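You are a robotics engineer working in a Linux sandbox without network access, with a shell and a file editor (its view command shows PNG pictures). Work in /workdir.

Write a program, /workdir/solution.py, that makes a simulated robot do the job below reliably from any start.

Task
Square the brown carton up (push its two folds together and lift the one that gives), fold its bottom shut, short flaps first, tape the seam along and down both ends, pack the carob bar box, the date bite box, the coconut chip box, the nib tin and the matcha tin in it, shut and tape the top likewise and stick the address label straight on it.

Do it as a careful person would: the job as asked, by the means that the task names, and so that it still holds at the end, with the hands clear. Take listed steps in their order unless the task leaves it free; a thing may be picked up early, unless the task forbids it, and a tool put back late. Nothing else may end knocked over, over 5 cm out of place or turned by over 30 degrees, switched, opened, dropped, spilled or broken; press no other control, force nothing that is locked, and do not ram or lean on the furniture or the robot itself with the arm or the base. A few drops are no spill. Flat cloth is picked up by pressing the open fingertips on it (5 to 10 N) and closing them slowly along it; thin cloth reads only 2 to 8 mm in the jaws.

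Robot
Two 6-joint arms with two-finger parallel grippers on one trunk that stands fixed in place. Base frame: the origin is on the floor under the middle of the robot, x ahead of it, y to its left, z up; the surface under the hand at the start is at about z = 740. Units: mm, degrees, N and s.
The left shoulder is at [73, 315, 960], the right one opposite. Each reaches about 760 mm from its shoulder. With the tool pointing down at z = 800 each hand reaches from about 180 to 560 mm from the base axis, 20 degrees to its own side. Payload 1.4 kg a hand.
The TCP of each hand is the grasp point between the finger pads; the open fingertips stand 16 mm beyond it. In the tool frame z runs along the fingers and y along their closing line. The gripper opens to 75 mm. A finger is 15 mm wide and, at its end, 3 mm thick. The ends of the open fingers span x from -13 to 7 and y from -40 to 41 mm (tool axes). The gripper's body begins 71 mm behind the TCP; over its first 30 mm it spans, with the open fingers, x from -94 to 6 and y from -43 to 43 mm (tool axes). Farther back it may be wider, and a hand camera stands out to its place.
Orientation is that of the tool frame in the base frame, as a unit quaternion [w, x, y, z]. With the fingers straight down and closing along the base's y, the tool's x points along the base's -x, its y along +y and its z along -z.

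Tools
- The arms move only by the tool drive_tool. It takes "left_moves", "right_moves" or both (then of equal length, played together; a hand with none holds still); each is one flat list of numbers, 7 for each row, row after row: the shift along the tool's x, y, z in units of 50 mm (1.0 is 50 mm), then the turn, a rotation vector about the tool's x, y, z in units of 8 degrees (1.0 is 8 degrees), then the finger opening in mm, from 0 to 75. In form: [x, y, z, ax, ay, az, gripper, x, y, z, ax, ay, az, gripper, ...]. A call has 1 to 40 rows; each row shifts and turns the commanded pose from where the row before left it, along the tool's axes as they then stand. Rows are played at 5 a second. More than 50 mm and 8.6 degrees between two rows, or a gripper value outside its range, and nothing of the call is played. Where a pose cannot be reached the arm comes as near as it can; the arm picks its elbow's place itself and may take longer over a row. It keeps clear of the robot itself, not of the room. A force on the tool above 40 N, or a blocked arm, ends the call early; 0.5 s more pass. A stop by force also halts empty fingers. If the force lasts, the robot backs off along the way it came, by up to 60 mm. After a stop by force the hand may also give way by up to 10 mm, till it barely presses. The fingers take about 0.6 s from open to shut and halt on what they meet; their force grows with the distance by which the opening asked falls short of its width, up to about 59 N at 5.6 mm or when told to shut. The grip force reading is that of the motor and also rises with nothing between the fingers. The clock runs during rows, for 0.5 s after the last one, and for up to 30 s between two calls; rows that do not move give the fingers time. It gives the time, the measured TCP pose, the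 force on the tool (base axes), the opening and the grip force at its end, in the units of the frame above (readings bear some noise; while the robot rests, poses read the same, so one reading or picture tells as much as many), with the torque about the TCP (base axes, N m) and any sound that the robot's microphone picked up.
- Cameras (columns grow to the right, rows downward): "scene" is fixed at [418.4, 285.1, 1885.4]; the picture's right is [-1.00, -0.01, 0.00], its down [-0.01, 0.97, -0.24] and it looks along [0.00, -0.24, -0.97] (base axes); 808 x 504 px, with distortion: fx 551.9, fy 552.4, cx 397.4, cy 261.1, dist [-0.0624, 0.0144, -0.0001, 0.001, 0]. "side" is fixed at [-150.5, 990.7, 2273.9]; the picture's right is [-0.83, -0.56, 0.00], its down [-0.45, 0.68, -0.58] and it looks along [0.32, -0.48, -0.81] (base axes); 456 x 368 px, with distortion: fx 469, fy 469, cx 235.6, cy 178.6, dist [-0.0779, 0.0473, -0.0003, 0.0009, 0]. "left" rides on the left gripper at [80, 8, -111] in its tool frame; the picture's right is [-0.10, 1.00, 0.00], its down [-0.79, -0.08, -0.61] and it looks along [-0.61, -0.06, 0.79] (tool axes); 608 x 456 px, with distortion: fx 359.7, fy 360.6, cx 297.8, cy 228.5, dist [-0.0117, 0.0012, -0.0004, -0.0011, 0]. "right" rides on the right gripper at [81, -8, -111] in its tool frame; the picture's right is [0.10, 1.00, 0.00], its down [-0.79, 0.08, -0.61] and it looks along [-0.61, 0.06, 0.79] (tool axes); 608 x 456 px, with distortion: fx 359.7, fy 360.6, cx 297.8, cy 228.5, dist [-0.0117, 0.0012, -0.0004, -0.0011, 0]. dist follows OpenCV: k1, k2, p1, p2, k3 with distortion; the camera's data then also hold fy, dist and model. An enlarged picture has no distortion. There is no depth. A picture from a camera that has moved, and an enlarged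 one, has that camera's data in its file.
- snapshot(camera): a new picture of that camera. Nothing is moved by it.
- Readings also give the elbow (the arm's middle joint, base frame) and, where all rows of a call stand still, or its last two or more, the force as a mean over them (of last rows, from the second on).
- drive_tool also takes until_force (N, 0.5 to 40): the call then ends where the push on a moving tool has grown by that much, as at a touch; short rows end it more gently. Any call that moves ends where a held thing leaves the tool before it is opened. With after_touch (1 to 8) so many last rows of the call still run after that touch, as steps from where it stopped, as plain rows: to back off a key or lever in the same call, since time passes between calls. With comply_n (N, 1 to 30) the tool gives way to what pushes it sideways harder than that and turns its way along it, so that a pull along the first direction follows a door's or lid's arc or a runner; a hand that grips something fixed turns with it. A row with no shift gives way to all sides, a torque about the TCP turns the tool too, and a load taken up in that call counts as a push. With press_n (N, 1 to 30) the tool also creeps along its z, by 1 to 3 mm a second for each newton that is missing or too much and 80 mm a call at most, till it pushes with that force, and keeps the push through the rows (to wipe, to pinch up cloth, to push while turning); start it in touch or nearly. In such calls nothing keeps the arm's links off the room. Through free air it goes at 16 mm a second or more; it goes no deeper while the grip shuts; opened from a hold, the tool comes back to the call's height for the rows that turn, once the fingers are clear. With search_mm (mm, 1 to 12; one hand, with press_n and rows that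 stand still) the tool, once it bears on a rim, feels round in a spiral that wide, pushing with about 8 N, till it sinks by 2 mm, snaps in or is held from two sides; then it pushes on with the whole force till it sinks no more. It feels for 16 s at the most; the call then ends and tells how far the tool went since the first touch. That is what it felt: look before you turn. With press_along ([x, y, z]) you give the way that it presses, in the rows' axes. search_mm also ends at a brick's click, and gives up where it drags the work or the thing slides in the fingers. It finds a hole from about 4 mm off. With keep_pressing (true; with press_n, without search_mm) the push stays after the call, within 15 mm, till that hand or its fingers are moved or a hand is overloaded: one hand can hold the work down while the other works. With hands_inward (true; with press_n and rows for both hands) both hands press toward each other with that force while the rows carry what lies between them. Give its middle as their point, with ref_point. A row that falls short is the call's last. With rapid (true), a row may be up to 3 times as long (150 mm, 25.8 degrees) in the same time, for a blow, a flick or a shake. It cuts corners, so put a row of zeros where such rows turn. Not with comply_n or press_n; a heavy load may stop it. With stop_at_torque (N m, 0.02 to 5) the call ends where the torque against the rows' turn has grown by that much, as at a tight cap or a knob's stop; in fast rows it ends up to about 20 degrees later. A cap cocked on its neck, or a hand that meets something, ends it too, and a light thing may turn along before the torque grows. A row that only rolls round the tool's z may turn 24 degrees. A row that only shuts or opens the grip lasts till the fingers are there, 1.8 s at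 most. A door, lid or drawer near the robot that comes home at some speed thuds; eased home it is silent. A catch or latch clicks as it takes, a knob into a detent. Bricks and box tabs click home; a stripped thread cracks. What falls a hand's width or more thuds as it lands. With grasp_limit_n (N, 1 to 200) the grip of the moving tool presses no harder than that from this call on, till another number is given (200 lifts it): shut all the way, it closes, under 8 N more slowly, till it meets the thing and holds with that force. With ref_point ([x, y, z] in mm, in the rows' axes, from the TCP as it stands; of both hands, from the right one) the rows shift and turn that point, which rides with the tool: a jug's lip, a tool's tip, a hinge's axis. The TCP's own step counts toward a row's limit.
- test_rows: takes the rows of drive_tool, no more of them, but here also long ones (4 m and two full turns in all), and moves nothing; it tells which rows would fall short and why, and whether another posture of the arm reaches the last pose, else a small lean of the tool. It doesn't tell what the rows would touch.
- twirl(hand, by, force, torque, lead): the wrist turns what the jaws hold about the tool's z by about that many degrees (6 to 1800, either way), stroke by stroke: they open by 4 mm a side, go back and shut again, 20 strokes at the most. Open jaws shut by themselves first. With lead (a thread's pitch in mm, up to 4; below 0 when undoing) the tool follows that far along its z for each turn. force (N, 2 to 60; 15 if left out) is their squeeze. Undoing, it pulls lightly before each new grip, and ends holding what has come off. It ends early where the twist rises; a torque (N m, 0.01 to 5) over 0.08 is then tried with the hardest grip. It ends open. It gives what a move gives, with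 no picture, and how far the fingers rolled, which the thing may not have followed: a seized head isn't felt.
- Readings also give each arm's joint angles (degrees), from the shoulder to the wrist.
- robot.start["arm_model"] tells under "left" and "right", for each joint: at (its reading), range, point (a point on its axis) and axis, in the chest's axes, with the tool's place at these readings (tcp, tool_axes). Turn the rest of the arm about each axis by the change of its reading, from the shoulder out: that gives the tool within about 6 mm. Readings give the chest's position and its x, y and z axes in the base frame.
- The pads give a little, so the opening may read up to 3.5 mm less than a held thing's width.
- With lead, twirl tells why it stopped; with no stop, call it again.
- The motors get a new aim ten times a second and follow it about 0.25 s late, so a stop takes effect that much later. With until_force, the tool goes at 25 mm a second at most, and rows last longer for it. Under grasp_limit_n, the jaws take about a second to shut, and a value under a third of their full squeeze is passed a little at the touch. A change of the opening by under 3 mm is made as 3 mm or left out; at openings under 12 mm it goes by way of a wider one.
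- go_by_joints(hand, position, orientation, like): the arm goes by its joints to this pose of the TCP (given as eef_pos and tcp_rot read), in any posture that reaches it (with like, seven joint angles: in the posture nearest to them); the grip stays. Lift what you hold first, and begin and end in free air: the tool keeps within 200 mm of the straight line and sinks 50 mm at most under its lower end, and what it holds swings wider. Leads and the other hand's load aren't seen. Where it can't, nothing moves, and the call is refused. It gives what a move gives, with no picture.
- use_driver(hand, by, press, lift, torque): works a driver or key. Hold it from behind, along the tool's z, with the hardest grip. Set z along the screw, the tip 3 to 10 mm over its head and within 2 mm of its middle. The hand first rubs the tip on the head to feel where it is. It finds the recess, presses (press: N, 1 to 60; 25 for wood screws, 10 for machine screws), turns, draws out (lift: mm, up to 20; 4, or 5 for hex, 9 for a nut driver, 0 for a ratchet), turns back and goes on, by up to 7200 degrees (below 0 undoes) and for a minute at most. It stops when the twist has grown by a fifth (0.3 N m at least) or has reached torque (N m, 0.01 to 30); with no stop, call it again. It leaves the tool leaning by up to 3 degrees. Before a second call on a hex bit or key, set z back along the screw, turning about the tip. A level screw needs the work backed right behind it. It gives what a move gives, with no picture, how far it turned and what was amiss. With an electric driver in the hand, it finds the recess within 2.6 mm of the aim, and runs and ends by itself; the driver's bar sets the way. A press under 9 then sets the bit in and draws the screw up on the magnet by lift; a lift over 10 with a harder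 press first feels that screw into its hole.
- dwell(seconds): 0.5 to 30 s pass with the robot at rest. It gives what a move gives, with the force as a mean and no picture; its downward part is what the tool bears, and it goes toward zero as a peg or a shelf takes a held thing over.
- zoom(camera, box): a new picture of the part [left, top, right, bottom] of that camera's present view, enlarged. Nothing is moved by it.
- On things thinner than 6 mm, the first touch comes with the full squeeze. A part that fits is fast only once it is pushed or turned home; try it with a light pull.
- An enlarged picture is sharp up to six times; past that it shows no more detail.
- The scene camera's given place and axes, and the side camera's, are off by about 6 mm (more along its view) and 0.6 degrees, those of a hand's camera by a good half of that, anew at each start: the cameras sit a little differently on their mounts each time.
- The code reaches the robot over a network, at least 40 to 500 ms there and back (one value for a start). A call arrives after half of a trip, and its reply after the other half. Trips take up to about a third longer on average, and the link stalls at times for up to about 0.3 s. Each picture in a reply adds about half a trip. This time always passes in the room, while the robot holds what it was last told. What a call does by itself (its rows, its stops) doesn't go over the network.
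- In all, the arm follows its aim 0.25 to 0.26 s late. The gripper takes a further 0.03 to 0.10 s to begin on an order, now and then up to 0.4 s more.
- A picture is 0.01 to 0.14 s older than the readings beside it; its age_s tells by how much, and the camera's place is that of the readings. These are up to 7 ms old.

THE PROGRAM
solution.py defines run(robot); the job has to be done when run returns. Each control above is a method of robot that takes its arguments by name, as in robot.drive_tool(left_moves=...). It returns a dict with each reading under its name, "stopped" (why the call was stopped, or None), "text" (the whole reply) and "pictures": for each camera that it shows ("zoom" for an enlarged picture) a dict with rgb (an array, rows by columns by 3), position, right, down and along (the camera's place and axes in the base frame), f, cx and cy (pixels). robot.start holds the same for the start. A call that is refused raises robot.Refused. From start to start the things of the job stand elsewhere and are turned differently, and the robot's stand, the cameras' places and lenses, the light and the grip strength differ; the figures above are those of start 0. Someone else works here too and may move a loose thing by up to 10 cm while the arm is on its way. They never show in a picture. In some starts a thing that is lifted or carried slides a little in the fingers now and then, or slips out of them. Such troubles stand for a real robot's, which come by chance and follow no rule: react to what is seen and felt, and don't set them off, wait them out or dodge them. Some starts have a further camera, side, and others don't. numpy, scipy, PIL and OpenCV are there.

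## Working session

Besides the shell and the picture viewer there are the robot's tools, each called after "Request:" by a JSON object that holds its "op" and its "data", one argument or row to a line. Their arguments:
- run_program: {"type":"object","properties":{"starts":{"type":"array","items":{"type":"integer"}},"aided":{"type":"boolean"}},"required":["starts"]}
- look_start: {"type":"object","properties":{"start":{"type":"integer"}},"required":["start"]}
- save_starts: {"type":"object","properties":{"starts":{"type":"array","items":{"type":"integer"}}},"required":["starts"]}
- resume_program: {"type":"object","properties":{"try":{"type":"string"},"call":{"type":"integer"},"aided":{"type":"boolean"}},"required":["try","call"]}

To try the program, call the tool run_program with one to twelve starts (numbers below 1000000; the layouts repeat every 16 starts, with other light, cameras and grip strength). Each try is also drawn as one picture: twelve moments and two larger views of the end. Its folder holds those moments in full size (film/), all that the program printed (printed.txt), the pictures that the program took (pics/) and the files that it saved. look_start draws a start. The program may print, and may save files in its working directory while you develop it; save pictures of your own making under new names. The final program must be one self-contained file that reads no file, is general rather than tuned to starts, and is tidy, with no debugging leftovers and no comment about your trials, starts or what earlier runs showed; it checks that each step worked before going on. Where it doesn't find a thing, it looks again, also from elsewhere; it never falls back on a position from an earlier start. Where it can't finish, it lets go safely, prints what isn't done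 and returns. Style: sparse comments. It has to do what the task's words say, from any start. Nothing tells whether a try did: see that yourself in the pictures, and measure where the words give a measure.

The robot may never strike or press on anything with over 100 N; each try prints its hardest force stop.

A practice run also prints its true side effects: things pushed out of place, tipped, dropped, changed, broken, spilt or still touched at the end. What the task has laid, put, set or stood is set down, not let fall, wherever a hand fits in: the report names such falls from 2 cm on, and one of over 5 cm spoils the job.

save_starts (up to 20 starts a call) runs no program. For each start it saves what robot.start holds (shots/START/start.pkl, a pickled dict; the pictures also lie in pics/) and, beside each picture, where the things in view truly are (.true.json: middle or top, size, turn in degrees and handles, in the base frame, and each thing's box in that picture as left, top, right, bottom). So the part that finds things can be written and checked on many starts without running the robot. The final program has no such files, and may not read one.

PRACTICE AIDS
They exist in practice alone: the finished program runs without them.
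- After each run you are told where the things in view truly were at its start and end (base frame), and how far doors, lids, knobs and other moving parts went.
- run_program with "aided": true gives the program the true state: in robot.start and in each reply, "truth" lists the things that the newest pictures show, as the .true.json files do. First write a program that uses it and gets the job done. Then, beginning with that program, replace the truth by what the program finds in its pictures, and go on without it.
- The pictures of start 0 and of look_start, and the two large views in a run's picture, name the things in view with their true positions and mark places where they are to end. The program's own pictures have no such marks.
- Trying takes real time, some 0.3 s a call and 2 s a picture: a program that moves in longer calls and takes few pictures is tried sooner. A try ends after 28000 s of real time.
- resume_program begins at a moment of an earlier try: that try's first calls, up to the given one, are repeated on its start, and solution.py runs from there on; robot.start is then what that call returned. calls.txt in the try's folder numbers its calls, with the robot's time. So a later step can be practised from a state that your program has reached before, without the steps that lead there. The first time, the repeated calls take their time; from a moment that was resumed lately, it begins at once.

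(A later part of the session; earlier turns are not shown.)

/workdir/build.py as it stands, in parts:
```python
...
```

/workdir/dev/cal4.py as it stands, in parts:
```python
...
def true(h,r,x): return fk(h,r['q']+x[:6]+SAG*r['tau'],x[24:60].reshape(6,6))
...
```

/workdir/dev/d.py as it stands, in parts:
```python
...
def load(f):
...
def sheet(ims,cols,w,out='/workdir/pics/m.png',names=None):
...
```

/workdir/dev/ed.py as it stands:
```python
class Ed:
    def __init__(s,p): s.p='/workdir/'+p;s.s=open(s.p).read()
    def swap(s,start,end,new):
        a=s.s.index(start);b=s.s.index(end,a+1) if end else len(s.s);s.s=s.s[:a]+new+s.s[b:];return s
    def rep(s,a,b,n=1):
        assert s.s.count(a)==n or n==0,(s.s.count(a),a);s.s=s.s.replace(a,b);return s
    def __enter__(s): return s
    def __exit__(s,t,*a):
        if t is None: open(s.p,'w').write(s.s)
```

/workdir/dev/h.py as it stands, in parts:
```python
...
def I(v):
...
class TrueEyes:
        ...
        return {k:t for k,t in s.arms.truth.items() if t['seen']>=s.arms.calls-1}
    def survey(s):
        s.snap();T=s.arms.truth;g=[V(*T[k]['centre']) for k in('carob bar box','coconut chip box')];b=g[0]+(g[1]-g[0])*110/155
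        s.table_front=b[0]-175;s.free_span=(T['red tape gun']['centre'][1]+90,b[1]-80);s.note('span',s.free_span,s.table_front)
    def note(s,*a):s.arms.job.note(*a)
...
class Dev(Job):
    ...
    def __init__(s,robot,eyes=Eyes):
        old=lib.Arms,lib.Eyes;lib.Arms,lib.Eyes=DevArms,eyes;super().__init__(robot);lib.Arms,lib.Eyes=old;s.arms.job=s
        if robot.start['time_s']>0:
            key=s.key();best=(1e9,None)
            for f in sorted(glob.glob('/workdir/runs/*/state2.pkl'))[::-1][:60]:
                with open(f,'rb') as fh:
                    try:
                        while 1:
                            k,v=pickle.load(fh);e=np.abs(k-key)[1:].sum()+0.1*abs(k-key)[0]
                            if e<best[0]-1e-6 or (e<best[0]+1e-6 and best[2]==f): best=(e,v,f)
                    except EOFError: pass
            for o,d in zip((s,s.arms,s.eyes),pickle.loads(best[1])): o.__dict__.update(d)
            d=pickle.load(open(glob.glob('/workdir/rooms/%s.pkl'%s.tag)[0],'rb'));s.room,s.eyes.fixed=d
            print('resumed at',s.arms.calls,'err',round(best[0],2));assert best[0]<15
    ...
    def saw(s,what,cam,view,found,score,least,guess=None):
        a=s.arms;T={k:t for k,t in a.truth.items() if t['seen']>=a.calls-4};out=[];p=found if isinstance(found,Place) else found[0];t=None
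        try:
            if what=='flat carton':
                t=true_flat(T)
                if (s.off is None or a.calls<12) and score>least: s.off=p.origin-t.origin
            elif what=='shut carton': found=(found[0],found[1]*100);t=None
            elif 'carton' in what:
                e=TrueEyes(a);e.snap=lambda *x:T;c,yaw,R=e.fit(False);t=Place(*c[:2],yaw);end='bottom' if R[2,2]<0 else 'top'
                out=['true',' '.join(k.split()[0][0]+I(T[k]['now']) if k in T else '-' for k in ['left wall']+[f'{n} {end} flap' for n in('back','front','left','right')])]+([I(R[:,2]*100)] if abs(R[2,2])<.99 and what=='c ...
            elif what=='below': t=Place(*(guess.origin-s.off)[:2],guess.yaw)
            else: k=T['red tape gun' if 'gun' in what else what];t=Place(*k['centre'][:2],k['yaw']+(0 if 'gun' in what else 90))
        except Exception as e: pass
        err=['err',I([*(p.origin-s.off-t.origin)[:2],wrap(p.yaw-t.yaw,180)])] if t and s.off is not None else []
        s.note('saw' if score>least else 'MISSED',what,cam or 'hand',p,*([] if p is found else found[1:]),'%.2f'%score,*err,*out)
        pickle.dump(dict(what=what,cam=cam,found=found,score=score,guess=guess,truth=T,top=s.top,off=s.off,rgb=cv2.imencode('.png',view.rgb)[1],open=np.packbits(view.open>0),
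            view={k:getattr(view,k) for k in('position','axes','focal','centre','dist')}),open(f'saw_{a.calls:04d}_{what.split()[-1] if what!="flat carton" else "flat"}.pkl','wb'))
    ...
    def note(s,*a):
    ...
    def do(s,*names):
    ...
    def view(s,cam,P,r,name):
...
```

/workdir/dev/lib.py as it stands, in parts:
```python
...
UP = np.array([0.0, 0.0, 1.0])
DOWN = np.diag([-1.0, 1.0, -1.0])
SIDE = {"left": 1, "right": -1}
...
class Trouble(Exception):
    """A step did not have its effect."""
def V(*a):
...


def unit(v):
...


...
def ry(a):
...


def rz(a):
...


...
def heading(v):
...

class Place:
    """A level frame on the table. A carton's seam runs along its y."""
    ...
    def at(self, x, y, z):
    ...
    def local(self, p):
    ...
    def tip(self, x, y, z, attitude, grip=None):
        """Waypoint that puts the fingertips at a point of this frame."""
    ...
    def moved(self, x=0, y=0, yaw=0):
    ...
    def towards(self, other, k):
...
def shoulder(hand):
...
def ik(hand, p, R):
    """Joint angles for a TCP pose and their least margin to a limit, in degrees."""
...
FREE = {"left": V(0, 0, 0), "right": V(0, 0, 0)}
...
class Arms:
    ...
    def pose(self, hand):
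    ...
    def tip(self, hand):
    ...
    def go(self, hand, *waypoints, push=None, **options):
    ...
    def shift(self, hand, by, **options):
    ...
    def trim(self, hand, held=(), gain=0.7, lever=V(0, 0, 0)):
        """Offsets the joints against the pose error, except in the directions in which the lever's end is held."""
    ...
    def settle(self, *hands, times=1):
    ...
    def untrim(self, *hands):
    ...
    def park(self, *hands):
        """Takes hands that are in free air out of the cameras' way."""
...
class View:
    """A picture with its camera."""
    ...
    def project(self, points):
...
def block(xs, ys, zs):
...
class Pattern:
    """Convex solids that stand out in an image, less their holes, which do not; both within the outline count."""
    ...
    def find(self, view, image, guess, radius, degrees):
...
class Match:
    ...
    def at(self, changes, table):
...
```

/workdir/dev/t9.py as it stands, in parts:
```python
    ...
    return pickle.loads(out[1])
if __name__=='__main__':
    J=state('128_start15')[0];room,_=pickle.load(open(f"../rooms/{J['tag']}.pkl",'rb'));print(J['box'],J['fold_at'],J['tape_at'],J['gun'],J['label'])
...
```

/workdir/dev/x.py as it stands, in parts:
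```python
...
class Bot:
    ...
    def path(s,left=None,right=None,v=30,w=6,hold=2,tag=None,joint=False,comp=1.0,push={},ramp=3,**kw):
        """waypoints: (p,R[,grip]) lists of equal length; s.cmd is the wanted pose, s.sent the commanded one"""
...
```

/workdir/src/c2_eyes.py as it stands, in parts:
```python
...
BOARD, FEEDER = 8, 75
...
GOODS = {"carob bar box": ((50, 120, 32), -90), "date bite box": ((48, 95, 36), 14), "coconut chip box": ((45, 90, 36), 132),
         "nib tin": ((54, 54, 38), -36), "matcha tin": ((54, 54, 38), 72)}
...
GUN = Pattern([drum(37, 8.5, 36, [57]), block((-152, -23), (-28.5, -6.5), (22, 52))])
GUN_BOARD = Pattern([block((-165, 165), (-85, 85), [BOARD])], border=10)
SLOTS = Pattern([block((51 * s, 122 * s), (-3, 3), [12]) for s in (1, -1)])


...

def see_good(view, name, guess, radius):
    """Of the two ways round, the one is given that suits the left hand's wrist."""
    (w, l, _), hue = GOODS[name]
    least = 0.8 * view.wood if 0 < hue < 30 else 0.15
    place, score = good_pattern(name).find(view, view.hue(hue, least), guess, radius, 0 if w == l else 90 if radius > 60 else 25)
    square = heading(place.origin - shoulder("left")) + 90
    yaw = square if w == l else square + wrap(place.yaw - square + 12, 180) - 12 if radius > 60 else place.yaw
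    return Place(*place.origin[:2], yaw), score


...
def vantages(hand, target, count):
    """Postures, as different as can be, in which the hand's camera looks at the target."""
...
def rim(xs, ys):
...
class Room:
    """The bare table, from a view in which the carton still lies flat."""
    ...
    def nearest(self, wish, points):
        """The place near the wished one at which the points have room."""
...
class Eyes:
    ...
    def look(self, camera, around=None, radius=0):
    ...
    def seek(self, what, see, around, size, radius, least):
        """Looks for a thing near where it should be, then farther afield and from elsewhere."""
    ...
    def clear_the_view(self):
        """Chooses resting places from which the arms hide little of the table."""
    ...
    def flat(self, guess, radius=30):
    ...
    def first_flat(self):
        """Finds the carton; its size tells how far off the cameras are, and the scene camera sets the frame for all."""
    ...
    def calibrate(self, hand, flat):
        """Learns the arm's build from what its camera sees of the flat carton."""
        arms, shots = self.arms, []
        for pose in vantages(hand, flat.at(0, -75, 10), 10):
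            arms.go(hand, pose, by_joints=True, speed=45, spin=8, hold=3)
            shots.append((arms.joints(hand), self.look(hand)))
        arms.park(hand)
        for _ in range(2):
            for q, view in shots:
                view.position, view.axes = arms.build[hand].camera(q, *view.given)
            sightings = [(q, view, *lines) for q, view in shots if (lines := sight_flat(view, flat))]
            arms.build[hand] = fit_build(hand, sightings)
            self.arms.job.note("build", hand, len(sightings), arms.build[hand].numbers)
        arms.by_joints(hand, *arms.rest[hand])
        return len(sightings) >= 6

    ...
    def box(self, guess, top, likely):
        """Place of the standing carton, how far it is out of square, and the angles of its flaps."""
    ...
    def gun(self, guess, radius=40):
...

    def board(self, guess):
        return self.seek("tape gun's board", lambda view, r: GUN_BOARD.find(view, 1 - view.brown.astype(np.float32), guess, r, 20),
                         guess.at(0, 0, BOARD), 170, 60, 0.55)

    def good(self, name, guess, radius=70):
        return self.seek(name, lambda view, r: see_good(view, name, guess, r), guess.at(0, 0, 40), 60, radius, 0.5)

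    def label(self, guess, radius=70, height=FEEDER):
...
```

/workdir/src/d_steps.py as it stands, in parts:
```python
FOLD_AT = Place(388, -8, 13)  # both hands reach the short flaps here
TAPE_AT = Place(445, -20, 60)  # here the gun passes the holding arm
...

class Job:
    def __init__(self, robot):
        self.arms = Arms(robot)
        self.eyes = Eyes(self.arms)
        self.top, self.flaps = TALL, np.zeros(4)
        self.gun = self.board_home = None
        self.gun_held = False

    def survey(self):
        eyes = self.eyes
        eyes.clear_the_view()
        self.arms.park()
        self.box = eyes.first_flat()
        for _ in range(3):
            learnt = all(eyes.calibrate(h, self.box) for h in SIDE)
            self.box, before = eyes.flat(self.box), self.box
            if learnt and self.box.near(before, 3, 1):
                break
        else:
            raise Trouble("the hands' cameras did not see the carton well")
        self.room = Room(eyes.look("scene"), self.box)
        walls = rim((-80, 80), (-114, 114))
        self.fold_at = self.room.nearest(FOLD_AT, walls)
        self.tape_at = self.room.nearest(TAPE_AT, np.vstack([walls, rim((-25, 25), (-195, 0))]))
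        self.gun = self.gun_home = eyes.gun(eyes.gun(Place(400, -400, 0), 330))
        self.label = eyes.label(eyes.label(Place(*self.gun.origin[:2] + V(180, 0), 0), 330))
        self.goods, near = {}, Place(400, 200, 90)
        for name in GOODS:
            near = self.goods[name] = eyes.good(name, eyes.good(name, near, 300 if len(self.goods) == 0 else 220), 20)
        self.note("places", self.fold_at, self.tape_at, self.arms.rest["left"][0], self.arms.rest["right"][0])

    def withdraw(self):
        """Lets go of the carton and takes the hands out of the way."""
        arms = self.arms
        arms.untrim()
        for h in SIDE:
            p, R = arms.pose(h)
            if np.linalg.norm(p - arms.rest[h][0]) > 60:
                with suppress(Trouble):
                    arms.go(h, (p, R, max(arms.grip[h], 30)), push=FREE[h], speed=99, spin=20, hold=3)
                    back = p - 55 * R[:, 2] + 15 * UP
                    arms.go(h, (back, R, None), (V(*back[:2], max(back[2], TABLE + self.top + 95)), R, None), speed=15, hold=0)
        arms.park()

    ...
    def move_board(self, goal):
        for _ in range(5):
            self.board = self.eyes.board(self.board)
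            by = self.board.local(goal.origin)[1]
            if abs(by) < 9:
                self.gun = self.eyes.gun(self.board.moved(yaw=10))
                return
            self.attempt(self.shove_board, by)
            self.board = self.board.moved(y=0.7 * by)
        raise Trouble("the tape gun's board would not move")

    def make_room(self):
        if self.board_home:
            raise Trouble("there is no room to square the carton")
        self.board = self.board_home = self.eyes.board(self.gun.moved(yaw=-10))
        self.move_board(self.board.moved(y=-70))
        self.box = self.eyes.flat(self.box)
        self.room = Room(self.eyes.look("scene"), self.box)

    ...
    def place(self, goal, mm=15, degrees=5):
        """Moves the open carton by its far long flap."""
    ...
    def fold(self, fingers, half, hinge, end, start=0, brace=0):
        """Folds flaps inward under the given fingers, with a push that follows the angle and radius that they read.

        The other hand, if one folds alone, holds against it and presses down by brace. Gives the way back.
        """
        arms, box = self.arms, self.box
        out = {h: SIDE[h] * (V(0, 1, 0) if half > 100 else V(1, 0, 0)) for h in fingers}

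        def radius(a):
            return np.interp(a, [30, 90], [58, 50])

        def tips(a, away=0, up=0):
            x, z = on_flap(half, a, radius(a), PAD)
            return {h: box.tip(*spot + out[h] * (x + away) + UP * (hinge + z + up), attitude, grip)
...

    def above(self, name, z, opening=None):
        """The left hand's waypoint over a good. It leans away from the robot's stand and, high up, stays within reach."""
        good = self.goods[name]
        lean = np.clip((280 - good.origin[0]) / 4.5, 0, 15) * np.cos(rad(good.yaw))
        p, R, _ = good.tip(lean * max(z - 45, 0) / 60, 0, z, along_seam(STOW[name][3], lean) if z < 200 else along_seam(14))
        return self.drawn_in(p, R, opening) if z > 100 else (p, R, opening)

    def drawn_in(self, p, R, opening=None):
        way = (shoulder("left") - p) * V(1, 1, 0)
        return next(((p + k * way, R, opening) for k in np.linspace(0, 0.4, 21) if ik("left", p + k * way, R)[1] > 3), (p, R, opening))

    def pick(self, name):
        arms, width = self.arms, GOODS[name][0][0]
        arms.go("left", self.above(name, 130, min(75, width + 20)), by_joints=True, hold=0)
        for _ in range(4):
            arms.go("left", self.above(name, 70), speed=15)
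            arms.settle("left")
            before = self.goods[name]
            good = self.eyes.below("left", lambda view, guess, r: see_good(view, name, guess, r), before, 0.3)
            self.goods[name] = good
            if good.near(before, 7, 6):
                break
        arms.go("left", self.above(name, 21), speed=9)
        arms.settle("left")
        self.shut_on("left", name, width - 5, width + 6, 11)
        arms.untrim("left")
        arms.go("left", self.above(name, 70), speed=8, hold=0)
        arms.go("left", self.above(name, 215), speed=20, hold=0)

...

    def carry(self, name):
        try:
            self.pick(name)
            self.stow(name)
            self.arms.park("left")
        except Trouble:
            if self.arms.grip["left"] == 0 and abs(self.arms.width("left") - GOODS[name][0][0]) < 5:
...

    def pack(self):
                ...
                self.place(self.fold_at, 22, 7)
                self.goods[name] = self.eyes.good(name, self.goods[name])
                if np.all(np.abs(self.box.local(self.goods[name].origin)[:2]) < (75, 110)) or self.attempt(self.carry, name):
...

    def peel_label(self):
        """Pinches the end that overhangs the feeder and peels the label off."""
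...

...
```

View /workdir/pics/m.png

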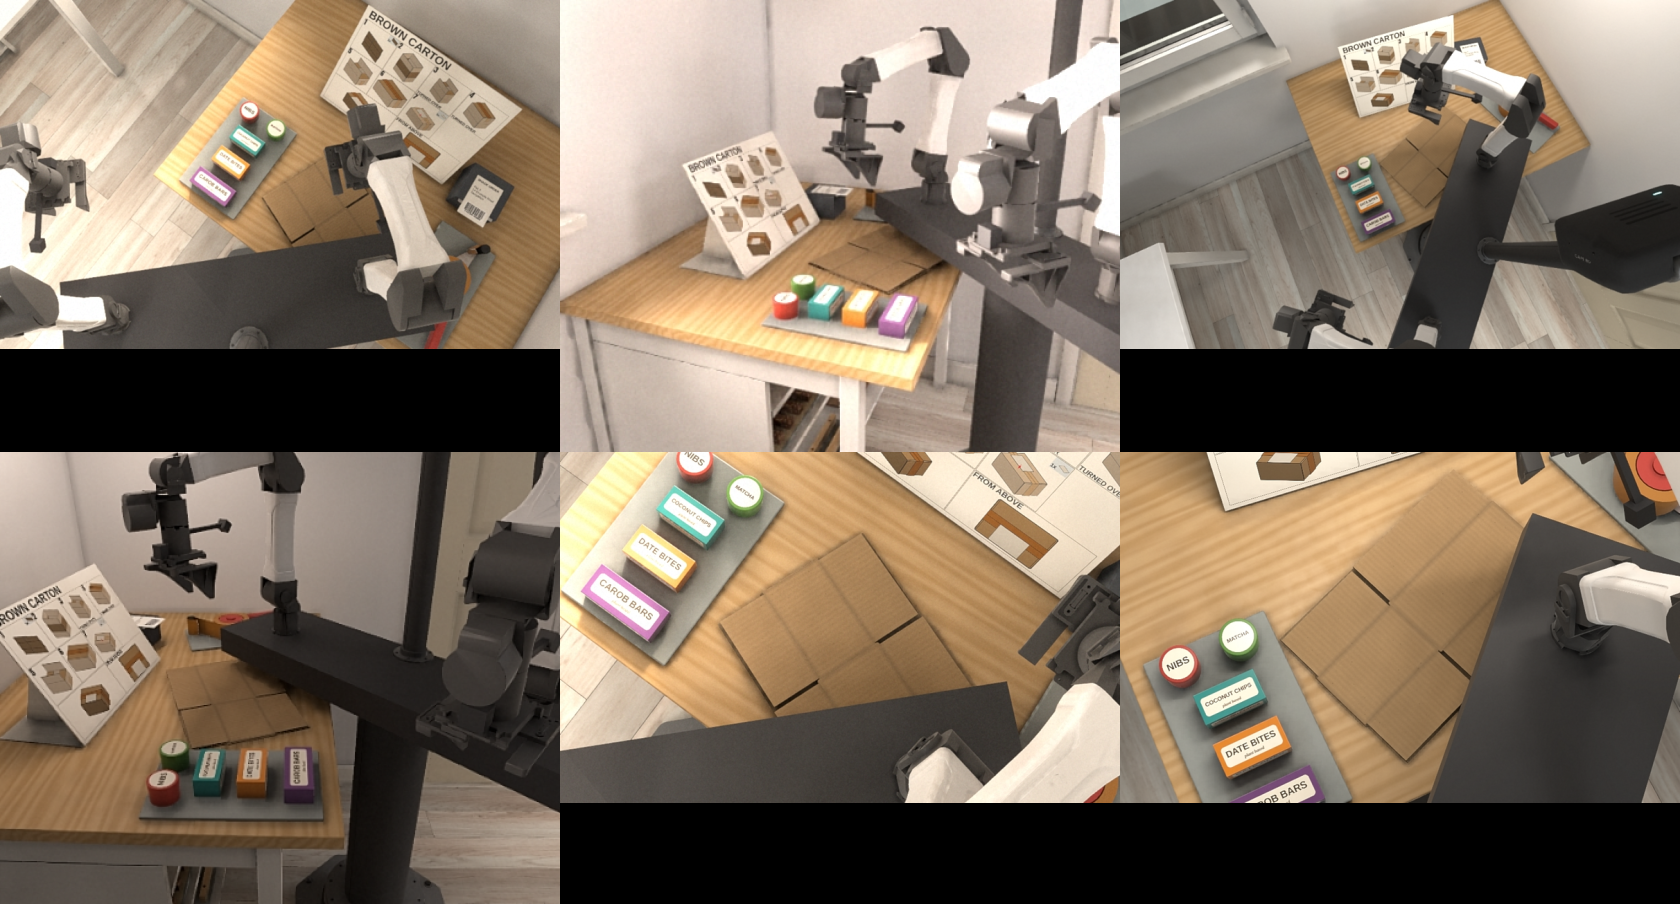

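```bash
cd /workdir/dev && cat > w5.py <<'E'
from d import *
import json
def cam(f):
    c=json.load(open(f[:-4]+'.json'));c['rgb']=np.array(Image.open(f).convert('RGB'));return c
def plan(c,z=740,xr=(-250,900),yr=(-1000,350),k=.62):
    v=View(c);y,x=np.meshgrid(np.arange(yr[1],yr[0],-1/k),np.arange(xr[1],xr[0],-1/k))
    uv=v.project(np.stack([x,y,0*x+z],-1)).astype(np.float32);im=cv2.remap(c['rgb'],uv[...,0],uv[...,1],cv2.INTER_CUBIC)
    px=lambda p:(int((yr[1]-p[1])*k),int((xr[1]-p[0])*k))
    for X in range(-200,900,100):
        cv2.putText(im,str(X),(2,px((X,0))[1]+4),0,.4,(255,255,0))
        for Y in range(-900,350,100): cv2.circle(im,px((X,Y)),2,(0,255,255),-1)
    for Y in range(-900,350,100): cv2.putText(im,str(Y),(px((0,Y))[0]-15,12),0,.4,(255,255,0))
    for s,col in((1,(0,255,0)),(-1,(255,0,0))):
        for r in(480,600): cv2.circle(im,px((60,300*s)),int(r*k),col,1,cv2.LINE_AA)
    return im,px
if __name__=='__main__':
    ims=[]
    for s,n in((11,24),(14,23)):
        im,px=plan(cam(f'/workdir/runs/128_start{s}/pics/{n:03d}_scene.png'))
        for P in(FOLD_AT,TAPE_AT): cv2.polylines(im,[np.array([px(P.at(a*78,b*113,0)) for a,b in((1,1),(1,-1),(-1,-1),(-1,1))])],True,(255,255,255),1,cv2.LINE_AA)
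        ims.append(im)
    sheet(ims,2,837)
E
python w5.py
```

```text
(no output)
```

View /workdir/pics/m.png

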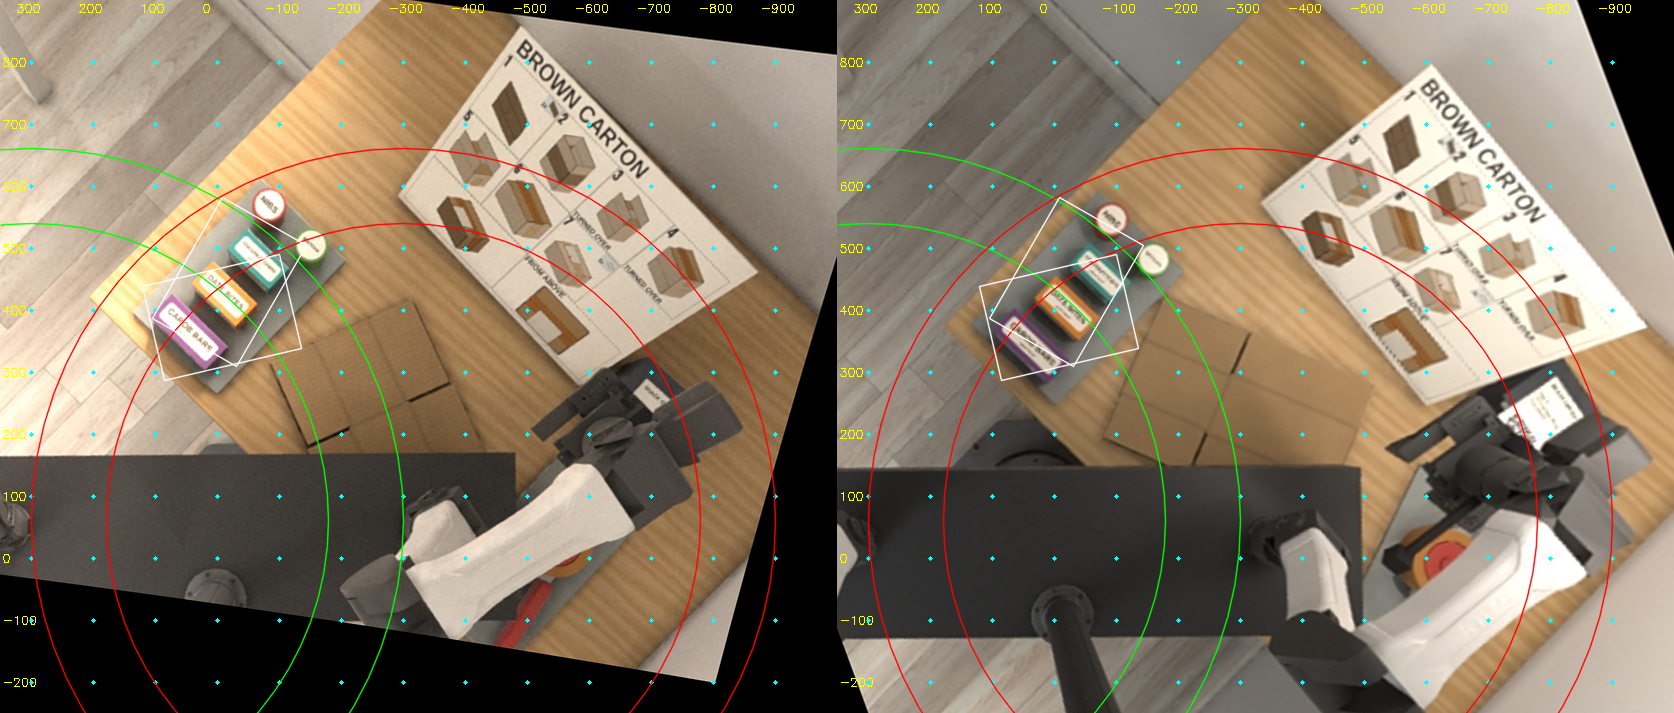

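Request:
{"op": "save_starts", "data": {
  "starts": [27,30,43,46,59,62]
}}

```text
shots/27: start.pkl, pics/000_scene.true.json, pics/000_right.true.json, pics/000_left.true.json, pics/000_side.true.json
shots/30: start.pkl, pics/000_scene.true.json, pics/000_right.true.json, pics/000_left.true.json, pics/000_side.true.json
shots/43: start.pkl, pics/000_scene.true.json, pics/000_right.true.json, pics/000_left.true.json, pics/000_side.true.json
shots/46: start.pkl, pics/000_scene.true.json, pics/000_right.true.json, pics/000_left.true.json, pics/000_side.true.json
shots/59: start.pkl, pics/000_scene.true.json, pics/000_right.true.json, pics/000_left.true.json, pics/000_side.true.json
shots/62: start.pkl, pics/000_scene.true.json, pics/000_right.true.json, pics/000_left.true.json, pics/000_side.true.json
```

```bash
cd /workdir/dev && cat > w4.py <<'E'
from d import *
import json
ims=[];names=[]
for s in (27,43,59,30,46,62):
    st=pickle.load(open(f'/workdir/shots/{s}/start.pkl','rb'))
    ims.append(st['pictures']['scene']['rgb']);names.append(s)
    T={}
    for f in glob.glob(f'/workdir/shots/{s}/pics/*.true.json'):
        d=json.load(open(f))
        for t in (d if isinstance(d,list) else d.get('things',d.get('truth'))): T[t['name']]=t
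    print(s,[(c,I(st['pictures'][c]['position'])) for c in('scene','side') if c in st['pictures']],[(k[:9],I([*T[k]['centre'][:2],T[k]['yaw']])) for k in('brown carton','carob bar box','red tape gun','address label') if k in T and 'centre' in T[k]])
sheet(ims,3,520,names=names)
E
python w4.py; sed -n 110,232p ../src/c1_view.py
```

```text
27 [('scene', '478,-42,2219'), ('side', '655,688,1156')] [('brown car', '265,-236,-156'), ('carob bar', '357,47,-134'), ('address l', '206,-633,-132')]
43 [('scene', '200,94,1853'), ('side', '750,948,1429')] [('brown car', '265,-236,-156'), ('carob bar', '357,47,-134'), ('red tape ', '-7,-503,-34'), ('address l', '206,-633,-133')]
59 [('scene', '311,-24,1879'), ('side', '828,598,1107')] [('brown car', '265,-236,-156'), ('carob bar', '357,47,-134'), ('address l', '206,-633,-133')]
30 [('scene', '388,121,1868'), ('side', '894,528,1210')] [('brown car', '274,-226,-114'), ('carob bar', '350,38,-134'), ('address l', '230,-723,-146')]
46 [('scene', '328,-62,2276'), ('side', '896,513,1244')] [('brown car', '274,-226,-114'), ('carob bar', '350,38,-134'), ('address l', '230,-723,-146')]
62 [('scene', '68,-45,1899'), ('side', '895,554,1140')] [('brown car', '274,-226,-114'), ('carob bar', '350,38,-134'), ('address l', '230,-723,-146')]
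            ray = place.origin + solid @ place.axes.T - view.position
            outlines.append((view.position + ray * (centre[2] - view.position[2]) / ray[:, 2:] - centre)[:, :2] / step)
        n = int(min(max(np.abs(o).max() for o in outlines) + self.border / step + 2, 2 * self.radius / step))
        inner = np.zeros((2 * n + 1,) * 2, np.uint8)
        for i, outline in enumerate(outlines):
            hull = cv2.convexHull(np.round((outline + n) * 8).astype(np.int32))
            cv2.fillConvexPoly(inner, hull, 1 if i < len(self.solids) else 2, shift=3)
        near = cv2.distanceTransform((inner == 0).astype(np.uint8), cv2.DIST_L2, 3) <= self.border / step
        return (inner == 1).astype(np.float32), (near & (inner != 1)).astype(np.float32)

    def search(self, view, image, guess, radius, turns, step):
        """Best place within radius of the guess, and its contrast from 0 to 1."""
        values, known = view.plan(image, guess.at(0, 0, self.height), radius + 1.3 * self.radius, step)
        known = known.astype(np.float32)
        n, k, best = len(known) // 2, int(radius // step), (-9, guess)
        window = (slice(n - k, n + k + 1),) * 2
        for turn in turns:
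            means = []
            for zone, unseen in zip(self.stencil(view, guess.moved(yaw=turn), step), (0.45, 0.4)):
                total, seen = (cv2.filter2D(a, -1, zone / zone.sum(), borderType=cv2.BORDER_CONSTANT)[window]
                               for a in (values * known, known))
                means.append((total + 0.3 * unseen * (1 - seen)) / (seen + 0.3 * (1 - seen)))
            score = means[0] - means[1]
            row, column = np.unravel_index(np.argmax(score), score.shape)
            if score[row, column] > best[0]:
                best = score[row, column], Place(*guess.origin[:2] + step * V(column - k, row - k), guess.yaw + turn)
        return best[::-1]

    def find(self, view, image, guess, radius, degrees):
        for radius, degrees, step, pitch in ((radius, degrees, 2 if radius < 200 else 3, 200 / self.radius),
                                             (12, min(degrees, 7), 1, 70 / self.radius)):
            guess, score = self.search(view, image, guess, radius, grid((degrees, pitch))[:, 0], step)
        return guess, score


def pieces(lines, length=25):
    """Cuts lines (start, end, width) into short pieces. A width above zero means a dark line, else an edge."""
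    ends, widths = [], []
    for a, b, width in lines:
        points = np.linspace(a, b, max(1, round(np.linalg.norm(np.subtract(b, a)) / length)) + 1)
        ends += zip(points, points[1:])
        widths += [width] * (len(points) - 1)
    return np.array(ends), V(*widths)


class Match:
    """How strongly a picture shows each piece of a model, at each distance across it. Model maps numbers to pieces.

    Without a list of the pieces that are shown, the model lies flat, and grey things are taken to hide it.
    """

    def __init__(self, view, model, widths, numbers, reach, shown=None):
        ends = model(numbers)
        uv = view.project(ends)
        along = uv[:, 1] - uv[:, 0]
        length = np.linalg.norm(along, axis=1)
        self.normal = along[:, ::-1] * V(1, -1) / np.maximum(length, 1e-6)[:, None]
        self.middle, self.reach = uv.mean(1), reach
        self.slope = np.stack([np.sum((view.project(model(numbers + d)).mean(1) - self.middle) * self.normal, 1) / 0.1
                               for d in 0.1 * np.eye(len(numbers))], 1)
        self.offsets = np.arange(-reach, reach + 1)
        grid = (uv[:, 0, None, None] + np.linspace(0.06, 0.94, 20)[:, None] * along[:, None, None]
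                + self.offsets[:, None, None] * self.normal[:, None, None])
        profile = view.sample(view.colour, grid).mean(2)
        sharp, soft = (ndimage.gaussian_filter1d(profile, sigma, axis=1, order=1) for sigma in (0.8, 2.5))
        strength = np.maximum(np.linalg.norm(sharp * V(1, 2, 2), axis=2) - np.linalg.norm(soft * V(1, 2, 2), axis=2), 0)
        strength /= strength + 0.008
        for i in np.flatnonzero(widths):
            sigma = np.clip(0.45 * widths[i] * view.scale(ends[i, 0]), 1, 6)
            dark = np.maximum(ndimage.gaussian_filter1d(profile[i, :, 0], sigma, order=2, truncate=5) * sigma ** 2, 0)
            strength[i] = (dark / (dark + 0.015) if widths[i] < 5 else 3 * dark ** 2 / (dark ** 2 + 0.15 ** 2))
        mask, shown = (view.clear, True) if shown is None else (view.open, shown)
        self.seen = (view.sample(mask, grid) * view.inside(grid)).min(2) * ((length > 6) & shown)[:, None]
        self.strength = strength * self.seen * view.sample(view.near_brown, grid).mean(2)

    def at(self, changes, table):
        index = np.clip(np.round(changes @ self.slope.T).astype(int) + self.reach, 0, 2 * self.reach)
        return table[np.arange(len(table)), index]

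    def best(self, changes, blur):
        table = ndimage.gaussian_filter1d(ndimage.maximum_filter1d(self.strength, 2 * int(blur) + 1, axis=1), blur, axis=1)
        return changes[np.argmax(self.at(changes, table).sum(-1))]

    def targets(self, change, sigma):
        """For each piece the distance of the nearest edge, and the trust in it."""
        weight = self.strength ** 3 * np.exp(-0.5 * ((self.offsets - (self.slope @ change)[:, None]) / sigma) ** 2)
        total = weight.sum(1)
        return weight @ self.offsets / (total + 1e-9), total / (total + 0.25)

    def refine(self, spread, lead, sigmas):
        """Change of the numbers that fits best; spread is their uncertainty, lead what they have moved already."""
        change = np.zeros(len(spread))
        for sigma in sigmas:
            target, trust = self.targets(change, sigma)
            J = self.slope * trust[:, None] / 4
            change = np.linalg.solve(J.T @ self.slope + np.diag(spread ** -2.0), J.T @ target - lead / spread ** 2)
        return change

    def score(self):
        near = slice(self.reach - 2, self.reach + 3)
        seen = self.seen[:, self.reach]
        return np.minimum(self.strength[:, near].max(1), 1) @ seen / max(seen.sum(), 12)


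def grid(*axes):
    """All changes within the given (limit, step) pairs."""
    steps = [np.arange(-(limit // step), limit // step + 1) * step for limit, step in axes]
    return np.stack(np.meshgrid(*steps), -1).reshape(-1, len(axes))


def flat_lines():
    def height(y):
        return np.interp(y, [-40, 110], [12.6, 7.2])

    lines = [((-47, 110), (47, 110), 0), ((-51, -260), (51, -260), 0), ((-47, -40), (47, -40), 3)]
    for s in (1, -1):
        lines += [((47 * s, 107), (122 * s, 107), 0), ((51 * s, -257), (126 * s, -257), 0), ((51 * s, -40), (122 * s, -40), 6),
                  ((122 * s, -37), (122 * s, 107), 0), ((126 * s, -257), (126 * s, -43), 0),
                  ((47 * s, -37), (47 * s, 107), 3), ((50.7 * s, -257), (50.7 * s, -43), 3)]
    return pieces([(V(*a, height(a[1])), V(*b, height(b[1])), width) for a, b, width in lines])


FLAT_ENDS, FLAT_WIDTHS = flat_lines()
```

View /workdir/pics/m.png

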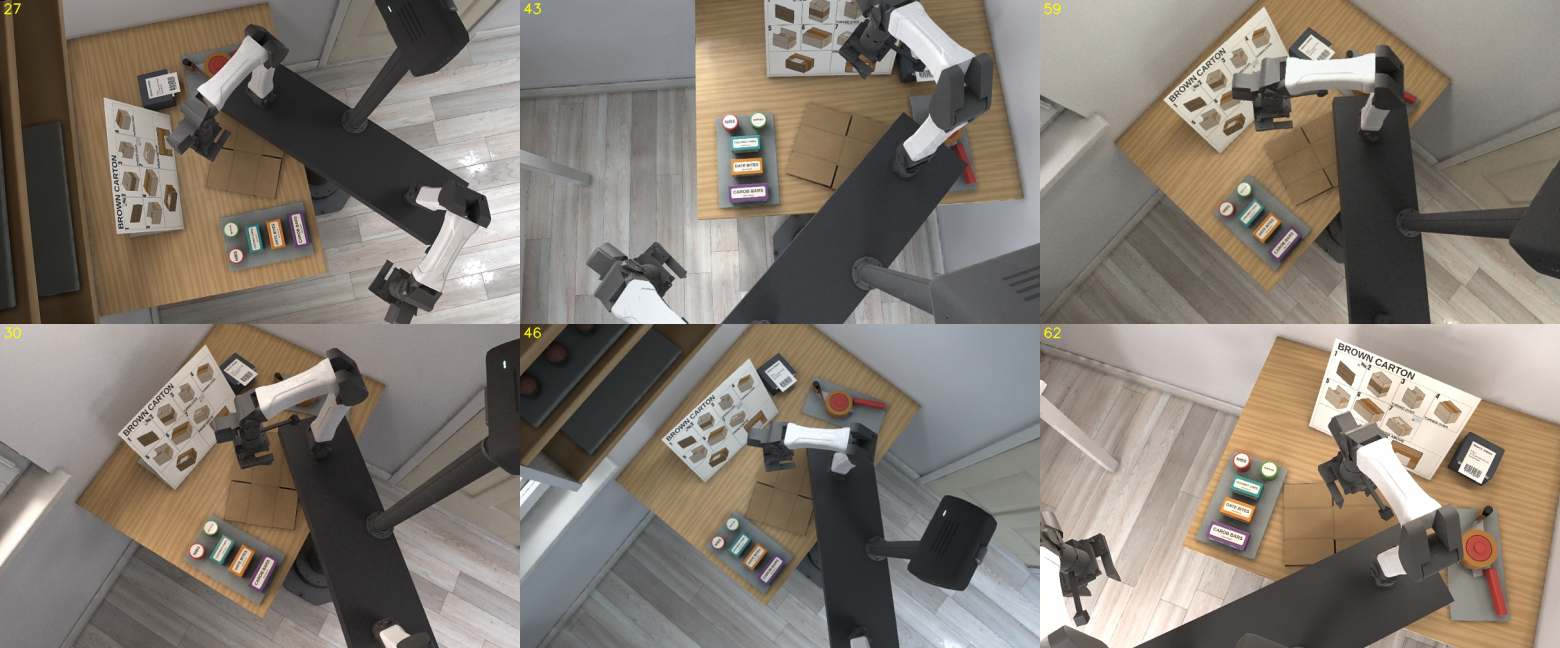

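```bash
cd /workdir && python - <<'E'
import json,glob
for s in range(16):
    T={}
    for f in glob.glob(f'shots/{s}/pics/*.true.json'):
        d=json.load(open(f))
        for t in (d if isinstance(d,list) else d.get('things',d.get('truth'))): T[t['name']]=t
    print(s,[(k[:5],[round(x) for x in T[k]['centre'][:2]],round(T[k]['yaw'])) for k in('date bite box','brown carton','red tape gun','address label') if k in T and 'centre' in T[k]])
E
cat > /tmp/e.py <<'E'
import sys;sys.path.insert(0,'/workdir/dev')
from ed import Ed
with Ed('src/c2_eyes.py') as e:
    e.rep('''GUN_BOARD = Pattern([block((-165, 165), (-85, 85), [BOARD])], border=10)
''','''GUN_BOARD = Pattern([block((-165, 165), (-85, 85), [BOARD])], border=10)
TRAY = Pattern([block((-150, 150), (-95, 95), [BOARD])], border=10)  # the board under the goods
''')
    e.rep('''def see_good(view, name, guess, radius):
    """Of the two ways round, the one is given that suits the left hand's wrist."""''','''def see_good(view, name, guess, radius, hand):
    """Of the two ways round, the one is given that suits the hand's wrist."""''')
    e.rep('''heading(place.origin - shoulder("left")) + 90''','''heading(place.origin - shoulder(hand)) + 90''')
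    e.rep('''    def board(self, guess):
        return self.seek("tape gun's board", lambda view, r: GUN_BOARD.find(view, 1 - view.brown.astype(np.float32), guess, r, 20),
                         guess.at(0, 0, BOARD), 170, 60, 0.55)

    def good(self, name, guess, radius=70):
        return self.seek(name, lambda view, r: see_good(view, name, guess, r), guess.at(0, 0, 40), 60, radius, 0.5)
''','''    def board(self, pattern, guess, radius=60):
        return self.seek("grey board", lambda view, r: pattern.find(view, 1 - view.brown.astype(np.float32), guess, r, 20),
                         guess.at(0, 0, BOARD), 170, radius, 0.55)

    def good(self, name, guess, hand, radius=70):
        return self.seek(name, lambda view, r: see_good(view, name, guess, r, hand), guess.at(0, 0, 40), 60, radius, 0.5)
''')
    e.rep('''vantages(hand, flat.at(0, -75, 10), 10):''','''vantages(hand, np.maximum(flat.at(0, -75, 10), V(290, -400, 0)), 10):''')
with Ed('src/d_steps.py') as e:
    e.rep('''self.eyes.board(self.board)''','''self.eyes.board(GUN_BOARD, self.board)''')
    e.rep('''self.eyes.board(self.gun.moved(yaw=-10))''','''self.eyes.board(GUN_BOARD, self.gun.moved(yaw=-10))''')
    e.rep('''        self.gun = self.board_home = None
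        self.gun_held = False
''','''        self.gun = self.board_home = self.tray_home = None
        self.gun_held, self.packer, self.goods = False, "left", {}
''')
    e.swap('''    def survey(self):''','''    def withdraw(self):''','''    def calibrate(self, *hands):
        for _ in range(3):
            learnt = all(self.eyes.calibrate(h, self.box) for h in hands)
            self.box, before = self.eyes.flat(self.box), self.box
            if learnt and self.box.near(before, 3, 1):
                return
        raise Trouble("the hands' cameras did not see the carton well")

    def see_goods(self, near):
        for i, name in enumerate(GOODS):
            rough = self.eyes.good(name, near, self.packer, 220 if i else 300)
            near = self.goods[name] = self.eyes.good(name, rough, self.packer, 20)

    def look_round(self):
        self.eyes.clear_the_view()
        self.arms.park()
        self.box = self.eyes.first_flat()
        self.see_goods(Place(400, 200, 90))

    def survey(self):
        eyes = self.eyes
        self.look_round()
        if self.goods["date bite box"].near(TAPE_AT, 130, 360):
            self.clear_the_middle()
        self.calibrate(*SIDE)
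        self.room = Room(eyes.look("scene"), self.box)
        walls = rim((-80, 80), (-114, 114))
        self.fold_at = self.room.nearest(FOLD_AT, walls)
        self.tape_at = self.room.nearest(TAPE_AT, np.vstack([walls, rim((-25, 25), (-195, 0))]))
        self.gun = self.gun_home = eyes.gun(eyes.gun(Place(400, -400, 0), 330))
        self.label = eyes.label(eyes.label(Place(*self.gun.origin[:2] + V(180, 0), 0), 330))
        self.note("places", self.fold_at, self.tape_at, self.arms.rest["left"][0], self.arms.rest["right"][0])

    def haul(self, hand, start, end, spot, attitude, opening, force):
        """Slides a thing from start to end under the fingertips, which press on it at spot."""
        arms = self.arms

        def tips(k, up):
            return start.towards(end, k).tip(*spot + up * UP, attitude, opening)

        arms.go(hand, drawn_in(hand, *tips(0, 120)), by_joints=True, hold=0)
        arms.go(hand, tips(0, 50), speed=15)
        arms.settle(hand, times=2)
        arms.go(hand, tips(0, 0), speed=6)
        arms.go(hand, push=-force * UP)
        way = unit(tips(1, 0)[0] - tips(0, 0)[0])
        for k in np.linspace(0, 1, int(np.linalg.norm(end.origin - start.origin) / 45) + 2)[1:]:
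            arms.go(hand, tips(k, 0), speed=7, push=force * (0.6 * way - UP), hold=1)
            self.note("haul", start.local(arms.tip(hand)), (arms.aim[hand][0] - arms.pose(hand)[0]) @ start.axes, arms.now[hand + "_wrist_force"])
            arms.trim(hand, [UP], 0.5)
        arms.untrim(hand)
        arms.go(hand, (arms.pose(hand)[0] + 4 * UP, None, None), push=FREE[hand])
        arms.shift(hand, 55 * UP, speed=10, hold=0)
        arms.go(hand, drawn_in(hand, *tips(1, 120)), hold=0)
        arms.park(hand)

    def find_tray(self):
        carob, coconut = (self.goods[name].origin for name in ("carob bar box", "coconut chip box"))
        self.tray = self.tray_home = self.eyes.board(TRAY, Place(*carob[:2], heading(coconut - carob)).moved(x=110))

''')
    e.rep('''    def drawn_in(self, p, R, opening=None):
        way = (shoulder("left") - p) * V(1, 1, 0)
        return next(((p + k * way, R, opening) for k in np.linspace(0, 0.4, 21) if ik("left", p + k * way, R)[1] > 3), (p, R, opening))

''','')
    e.rep('''class Job:''','''def drawn_in(hand, p, R, opening=None):
    """The waypoint, moved toward the shoulder till it is within reach."""
    way = (shoulder(hand) - p) * V(1, 1, 0)
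    return next(((p + k * way, R, opening) for k in np.linspace(0, 0.4, 21) if ik(hand, p + k * way, R)[1] > 3), (p, R, opening))


class Job:''')
s=open('/workdir/src/d_steps.py').read()
a=s.index('    def above(self');b=s.index('    def peel_label')
t=s[a:b].replace('self.drawn_in(','drawn_in("left", ').replace('"left"','hand').replace("The left hand's waypoint","The hand's waypoint")
t=t.replace('good = self.goods[name]\n        lean','hand, good = self.packer, self.goods[name]\n        lean').replace('arms, width = self.arms, GOODS','arms, hand, width = self.arms, self.packer, GOODS')
t=t.replace('arms, box = self.arms, self.box','arms, hand, box = self.arms, self.packer, self.box').replace('arms = self.arms\n','arms, hand = self.arms, self.packer\n')
t=t.replace('    def carry(self, name):\n','    def carry(self, name):\n        hand = self.packer\n').replace('see_good(view, name, guess, r)','see_good(view, name, guess, r, hand)').replace('self.eyes.good(name, self.goods[name])','self.eyes.good(name, self.goods[name], self.packer)')
open('/workdir/src/d_steps.py','w').write(s[:a]+t+s[b:])
E
python /tmp/e.py && python - <<'E'
import re
s=open('/workdir/dev/h.py').read()
s=s.replace("d=pickle.load(open(glob.glob('/workdir/rooms/%s.pkl'%s.tag)[0],'rb'));s.room,s.eyes.fixed=d","d=pickle.load(open(glob.glob('/workdir/rooms/%s.pkl'%s.tag)[0],'rb'));s.room,s.eyes.fixed=d")
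s=s.replace("""    def survey(s):
        import uuid;s.tag=uuid.uuid4().hex;super().survey();pickle.dump((s.room,s.eyes.fixed),open('/workdir/rooms/%s.pkl'%s.tag,'wb'))""","""    def look_round(s):
        import uuid;s.tag=uuid.uuid4().hex;pickle.dump((None,s.eyes.fixed),open('/workdir/rooms/%s.pkl'%s.tag,'wb'));super().look_round()
    def __setattr__(s,k,v):
        s.__dict__[k]=v
        if k=='room' and v is not None: pickle.dump((v,s.eyes.fixed),open('/workdir/rooms/%s.pkl'%s.tag,'wb'))""")
s=s.replace("else: k=T['red tape gun' if 'gun' in what else what];","elif what=='grey board': k=min((T[n] for n in T if 'board' in n),key=lambda k:np.linalg.norm(k['centre']-p.origin));t=Place(*k['centre'][:2],k['yaw']+90)\n            else: k=T['red tape gun' if 'gun' in what else what];")
open('/workdir/dev/h.py','w').write(s)
E
python build.py <<'E'
def run(robot):
    j=Dev(robot)
    def test():
        j.find_tray();j.calibrate('right')
        j.haul('right',j.tray,j.tray.moved(x=120,y=12,yaw=2),V(-110,0,BOARD),rz(90)@ry(-30)@DOWN,64,12)
        j.tray=j.eyes.board(TRAY,j.tray.moved(x=60),90);j.view('scene',j.tray.at(0,0,0),330,'end')
    j.do('look_round',test)
E
```

```text
0 [('date ', [410, 313], -88), ('addre', [726, -340], -100)]
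1 [('date ', [352, 302], -91), ('brown', [408, 44], -111), ('addre', [671, -341], -76)]
2 [('date ', [454, 359], -92), ('brown', [495, 58], -95), ('addre', [763, -272], -81)]
3 [('date ', [449, 353], -97), ('brown', [519, 74], -88), ('addre', [762, -243], -104)]
4 [('date ', [408, 225], -95), ('brown', [421, -58], -78), ('addre', [706, -408], -86)]
5 [('date ', [298, 291], -87), ('brown', [338, 24], -76), ('addre', [627, -322], -104)]
6 [('date ', [359, 342], -89), ('brown', [360, 95], -108), ('addre', [659, -270], -70)]
7 [('date ', [399, 249], -83), ('brown', [467, -21], -70), ('addre', [753, -364], -94)]
8 [('date ', [407, 261], -85), ('brown', [444, -37], -101), ('addre', [740, -357], -85)]
9 [('date ', [399, 267], -92), ('brown', [396, -24], -99), ('addre', [749, -386], -64)]
10 [('date ', [312, 260], -86), ('brown', [339, -28], -88), ('addre', [610, -352], -108)]
11 [('date ', [414, -9], -134), ('brown', [265, -236], -156), ('addre', [206, -633], -133)]
12 [('date ', [316, 234], -89), ('brown', [361, -111], -66), ('addre', [657, -430], -75)]
13 [('date ', [409, 227], -87), ('brown', [457, -45], -111), ('addre', [721, -392], -62)]
14 [('date ', [408, -18], -134), ('brown', [274, -226], -114), ('addre', [230, -723], -146)]
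15 [('date ', [405, 264], -94), ('brown', [383, 9], 7), ('addre', [726, -378], -107)]
```

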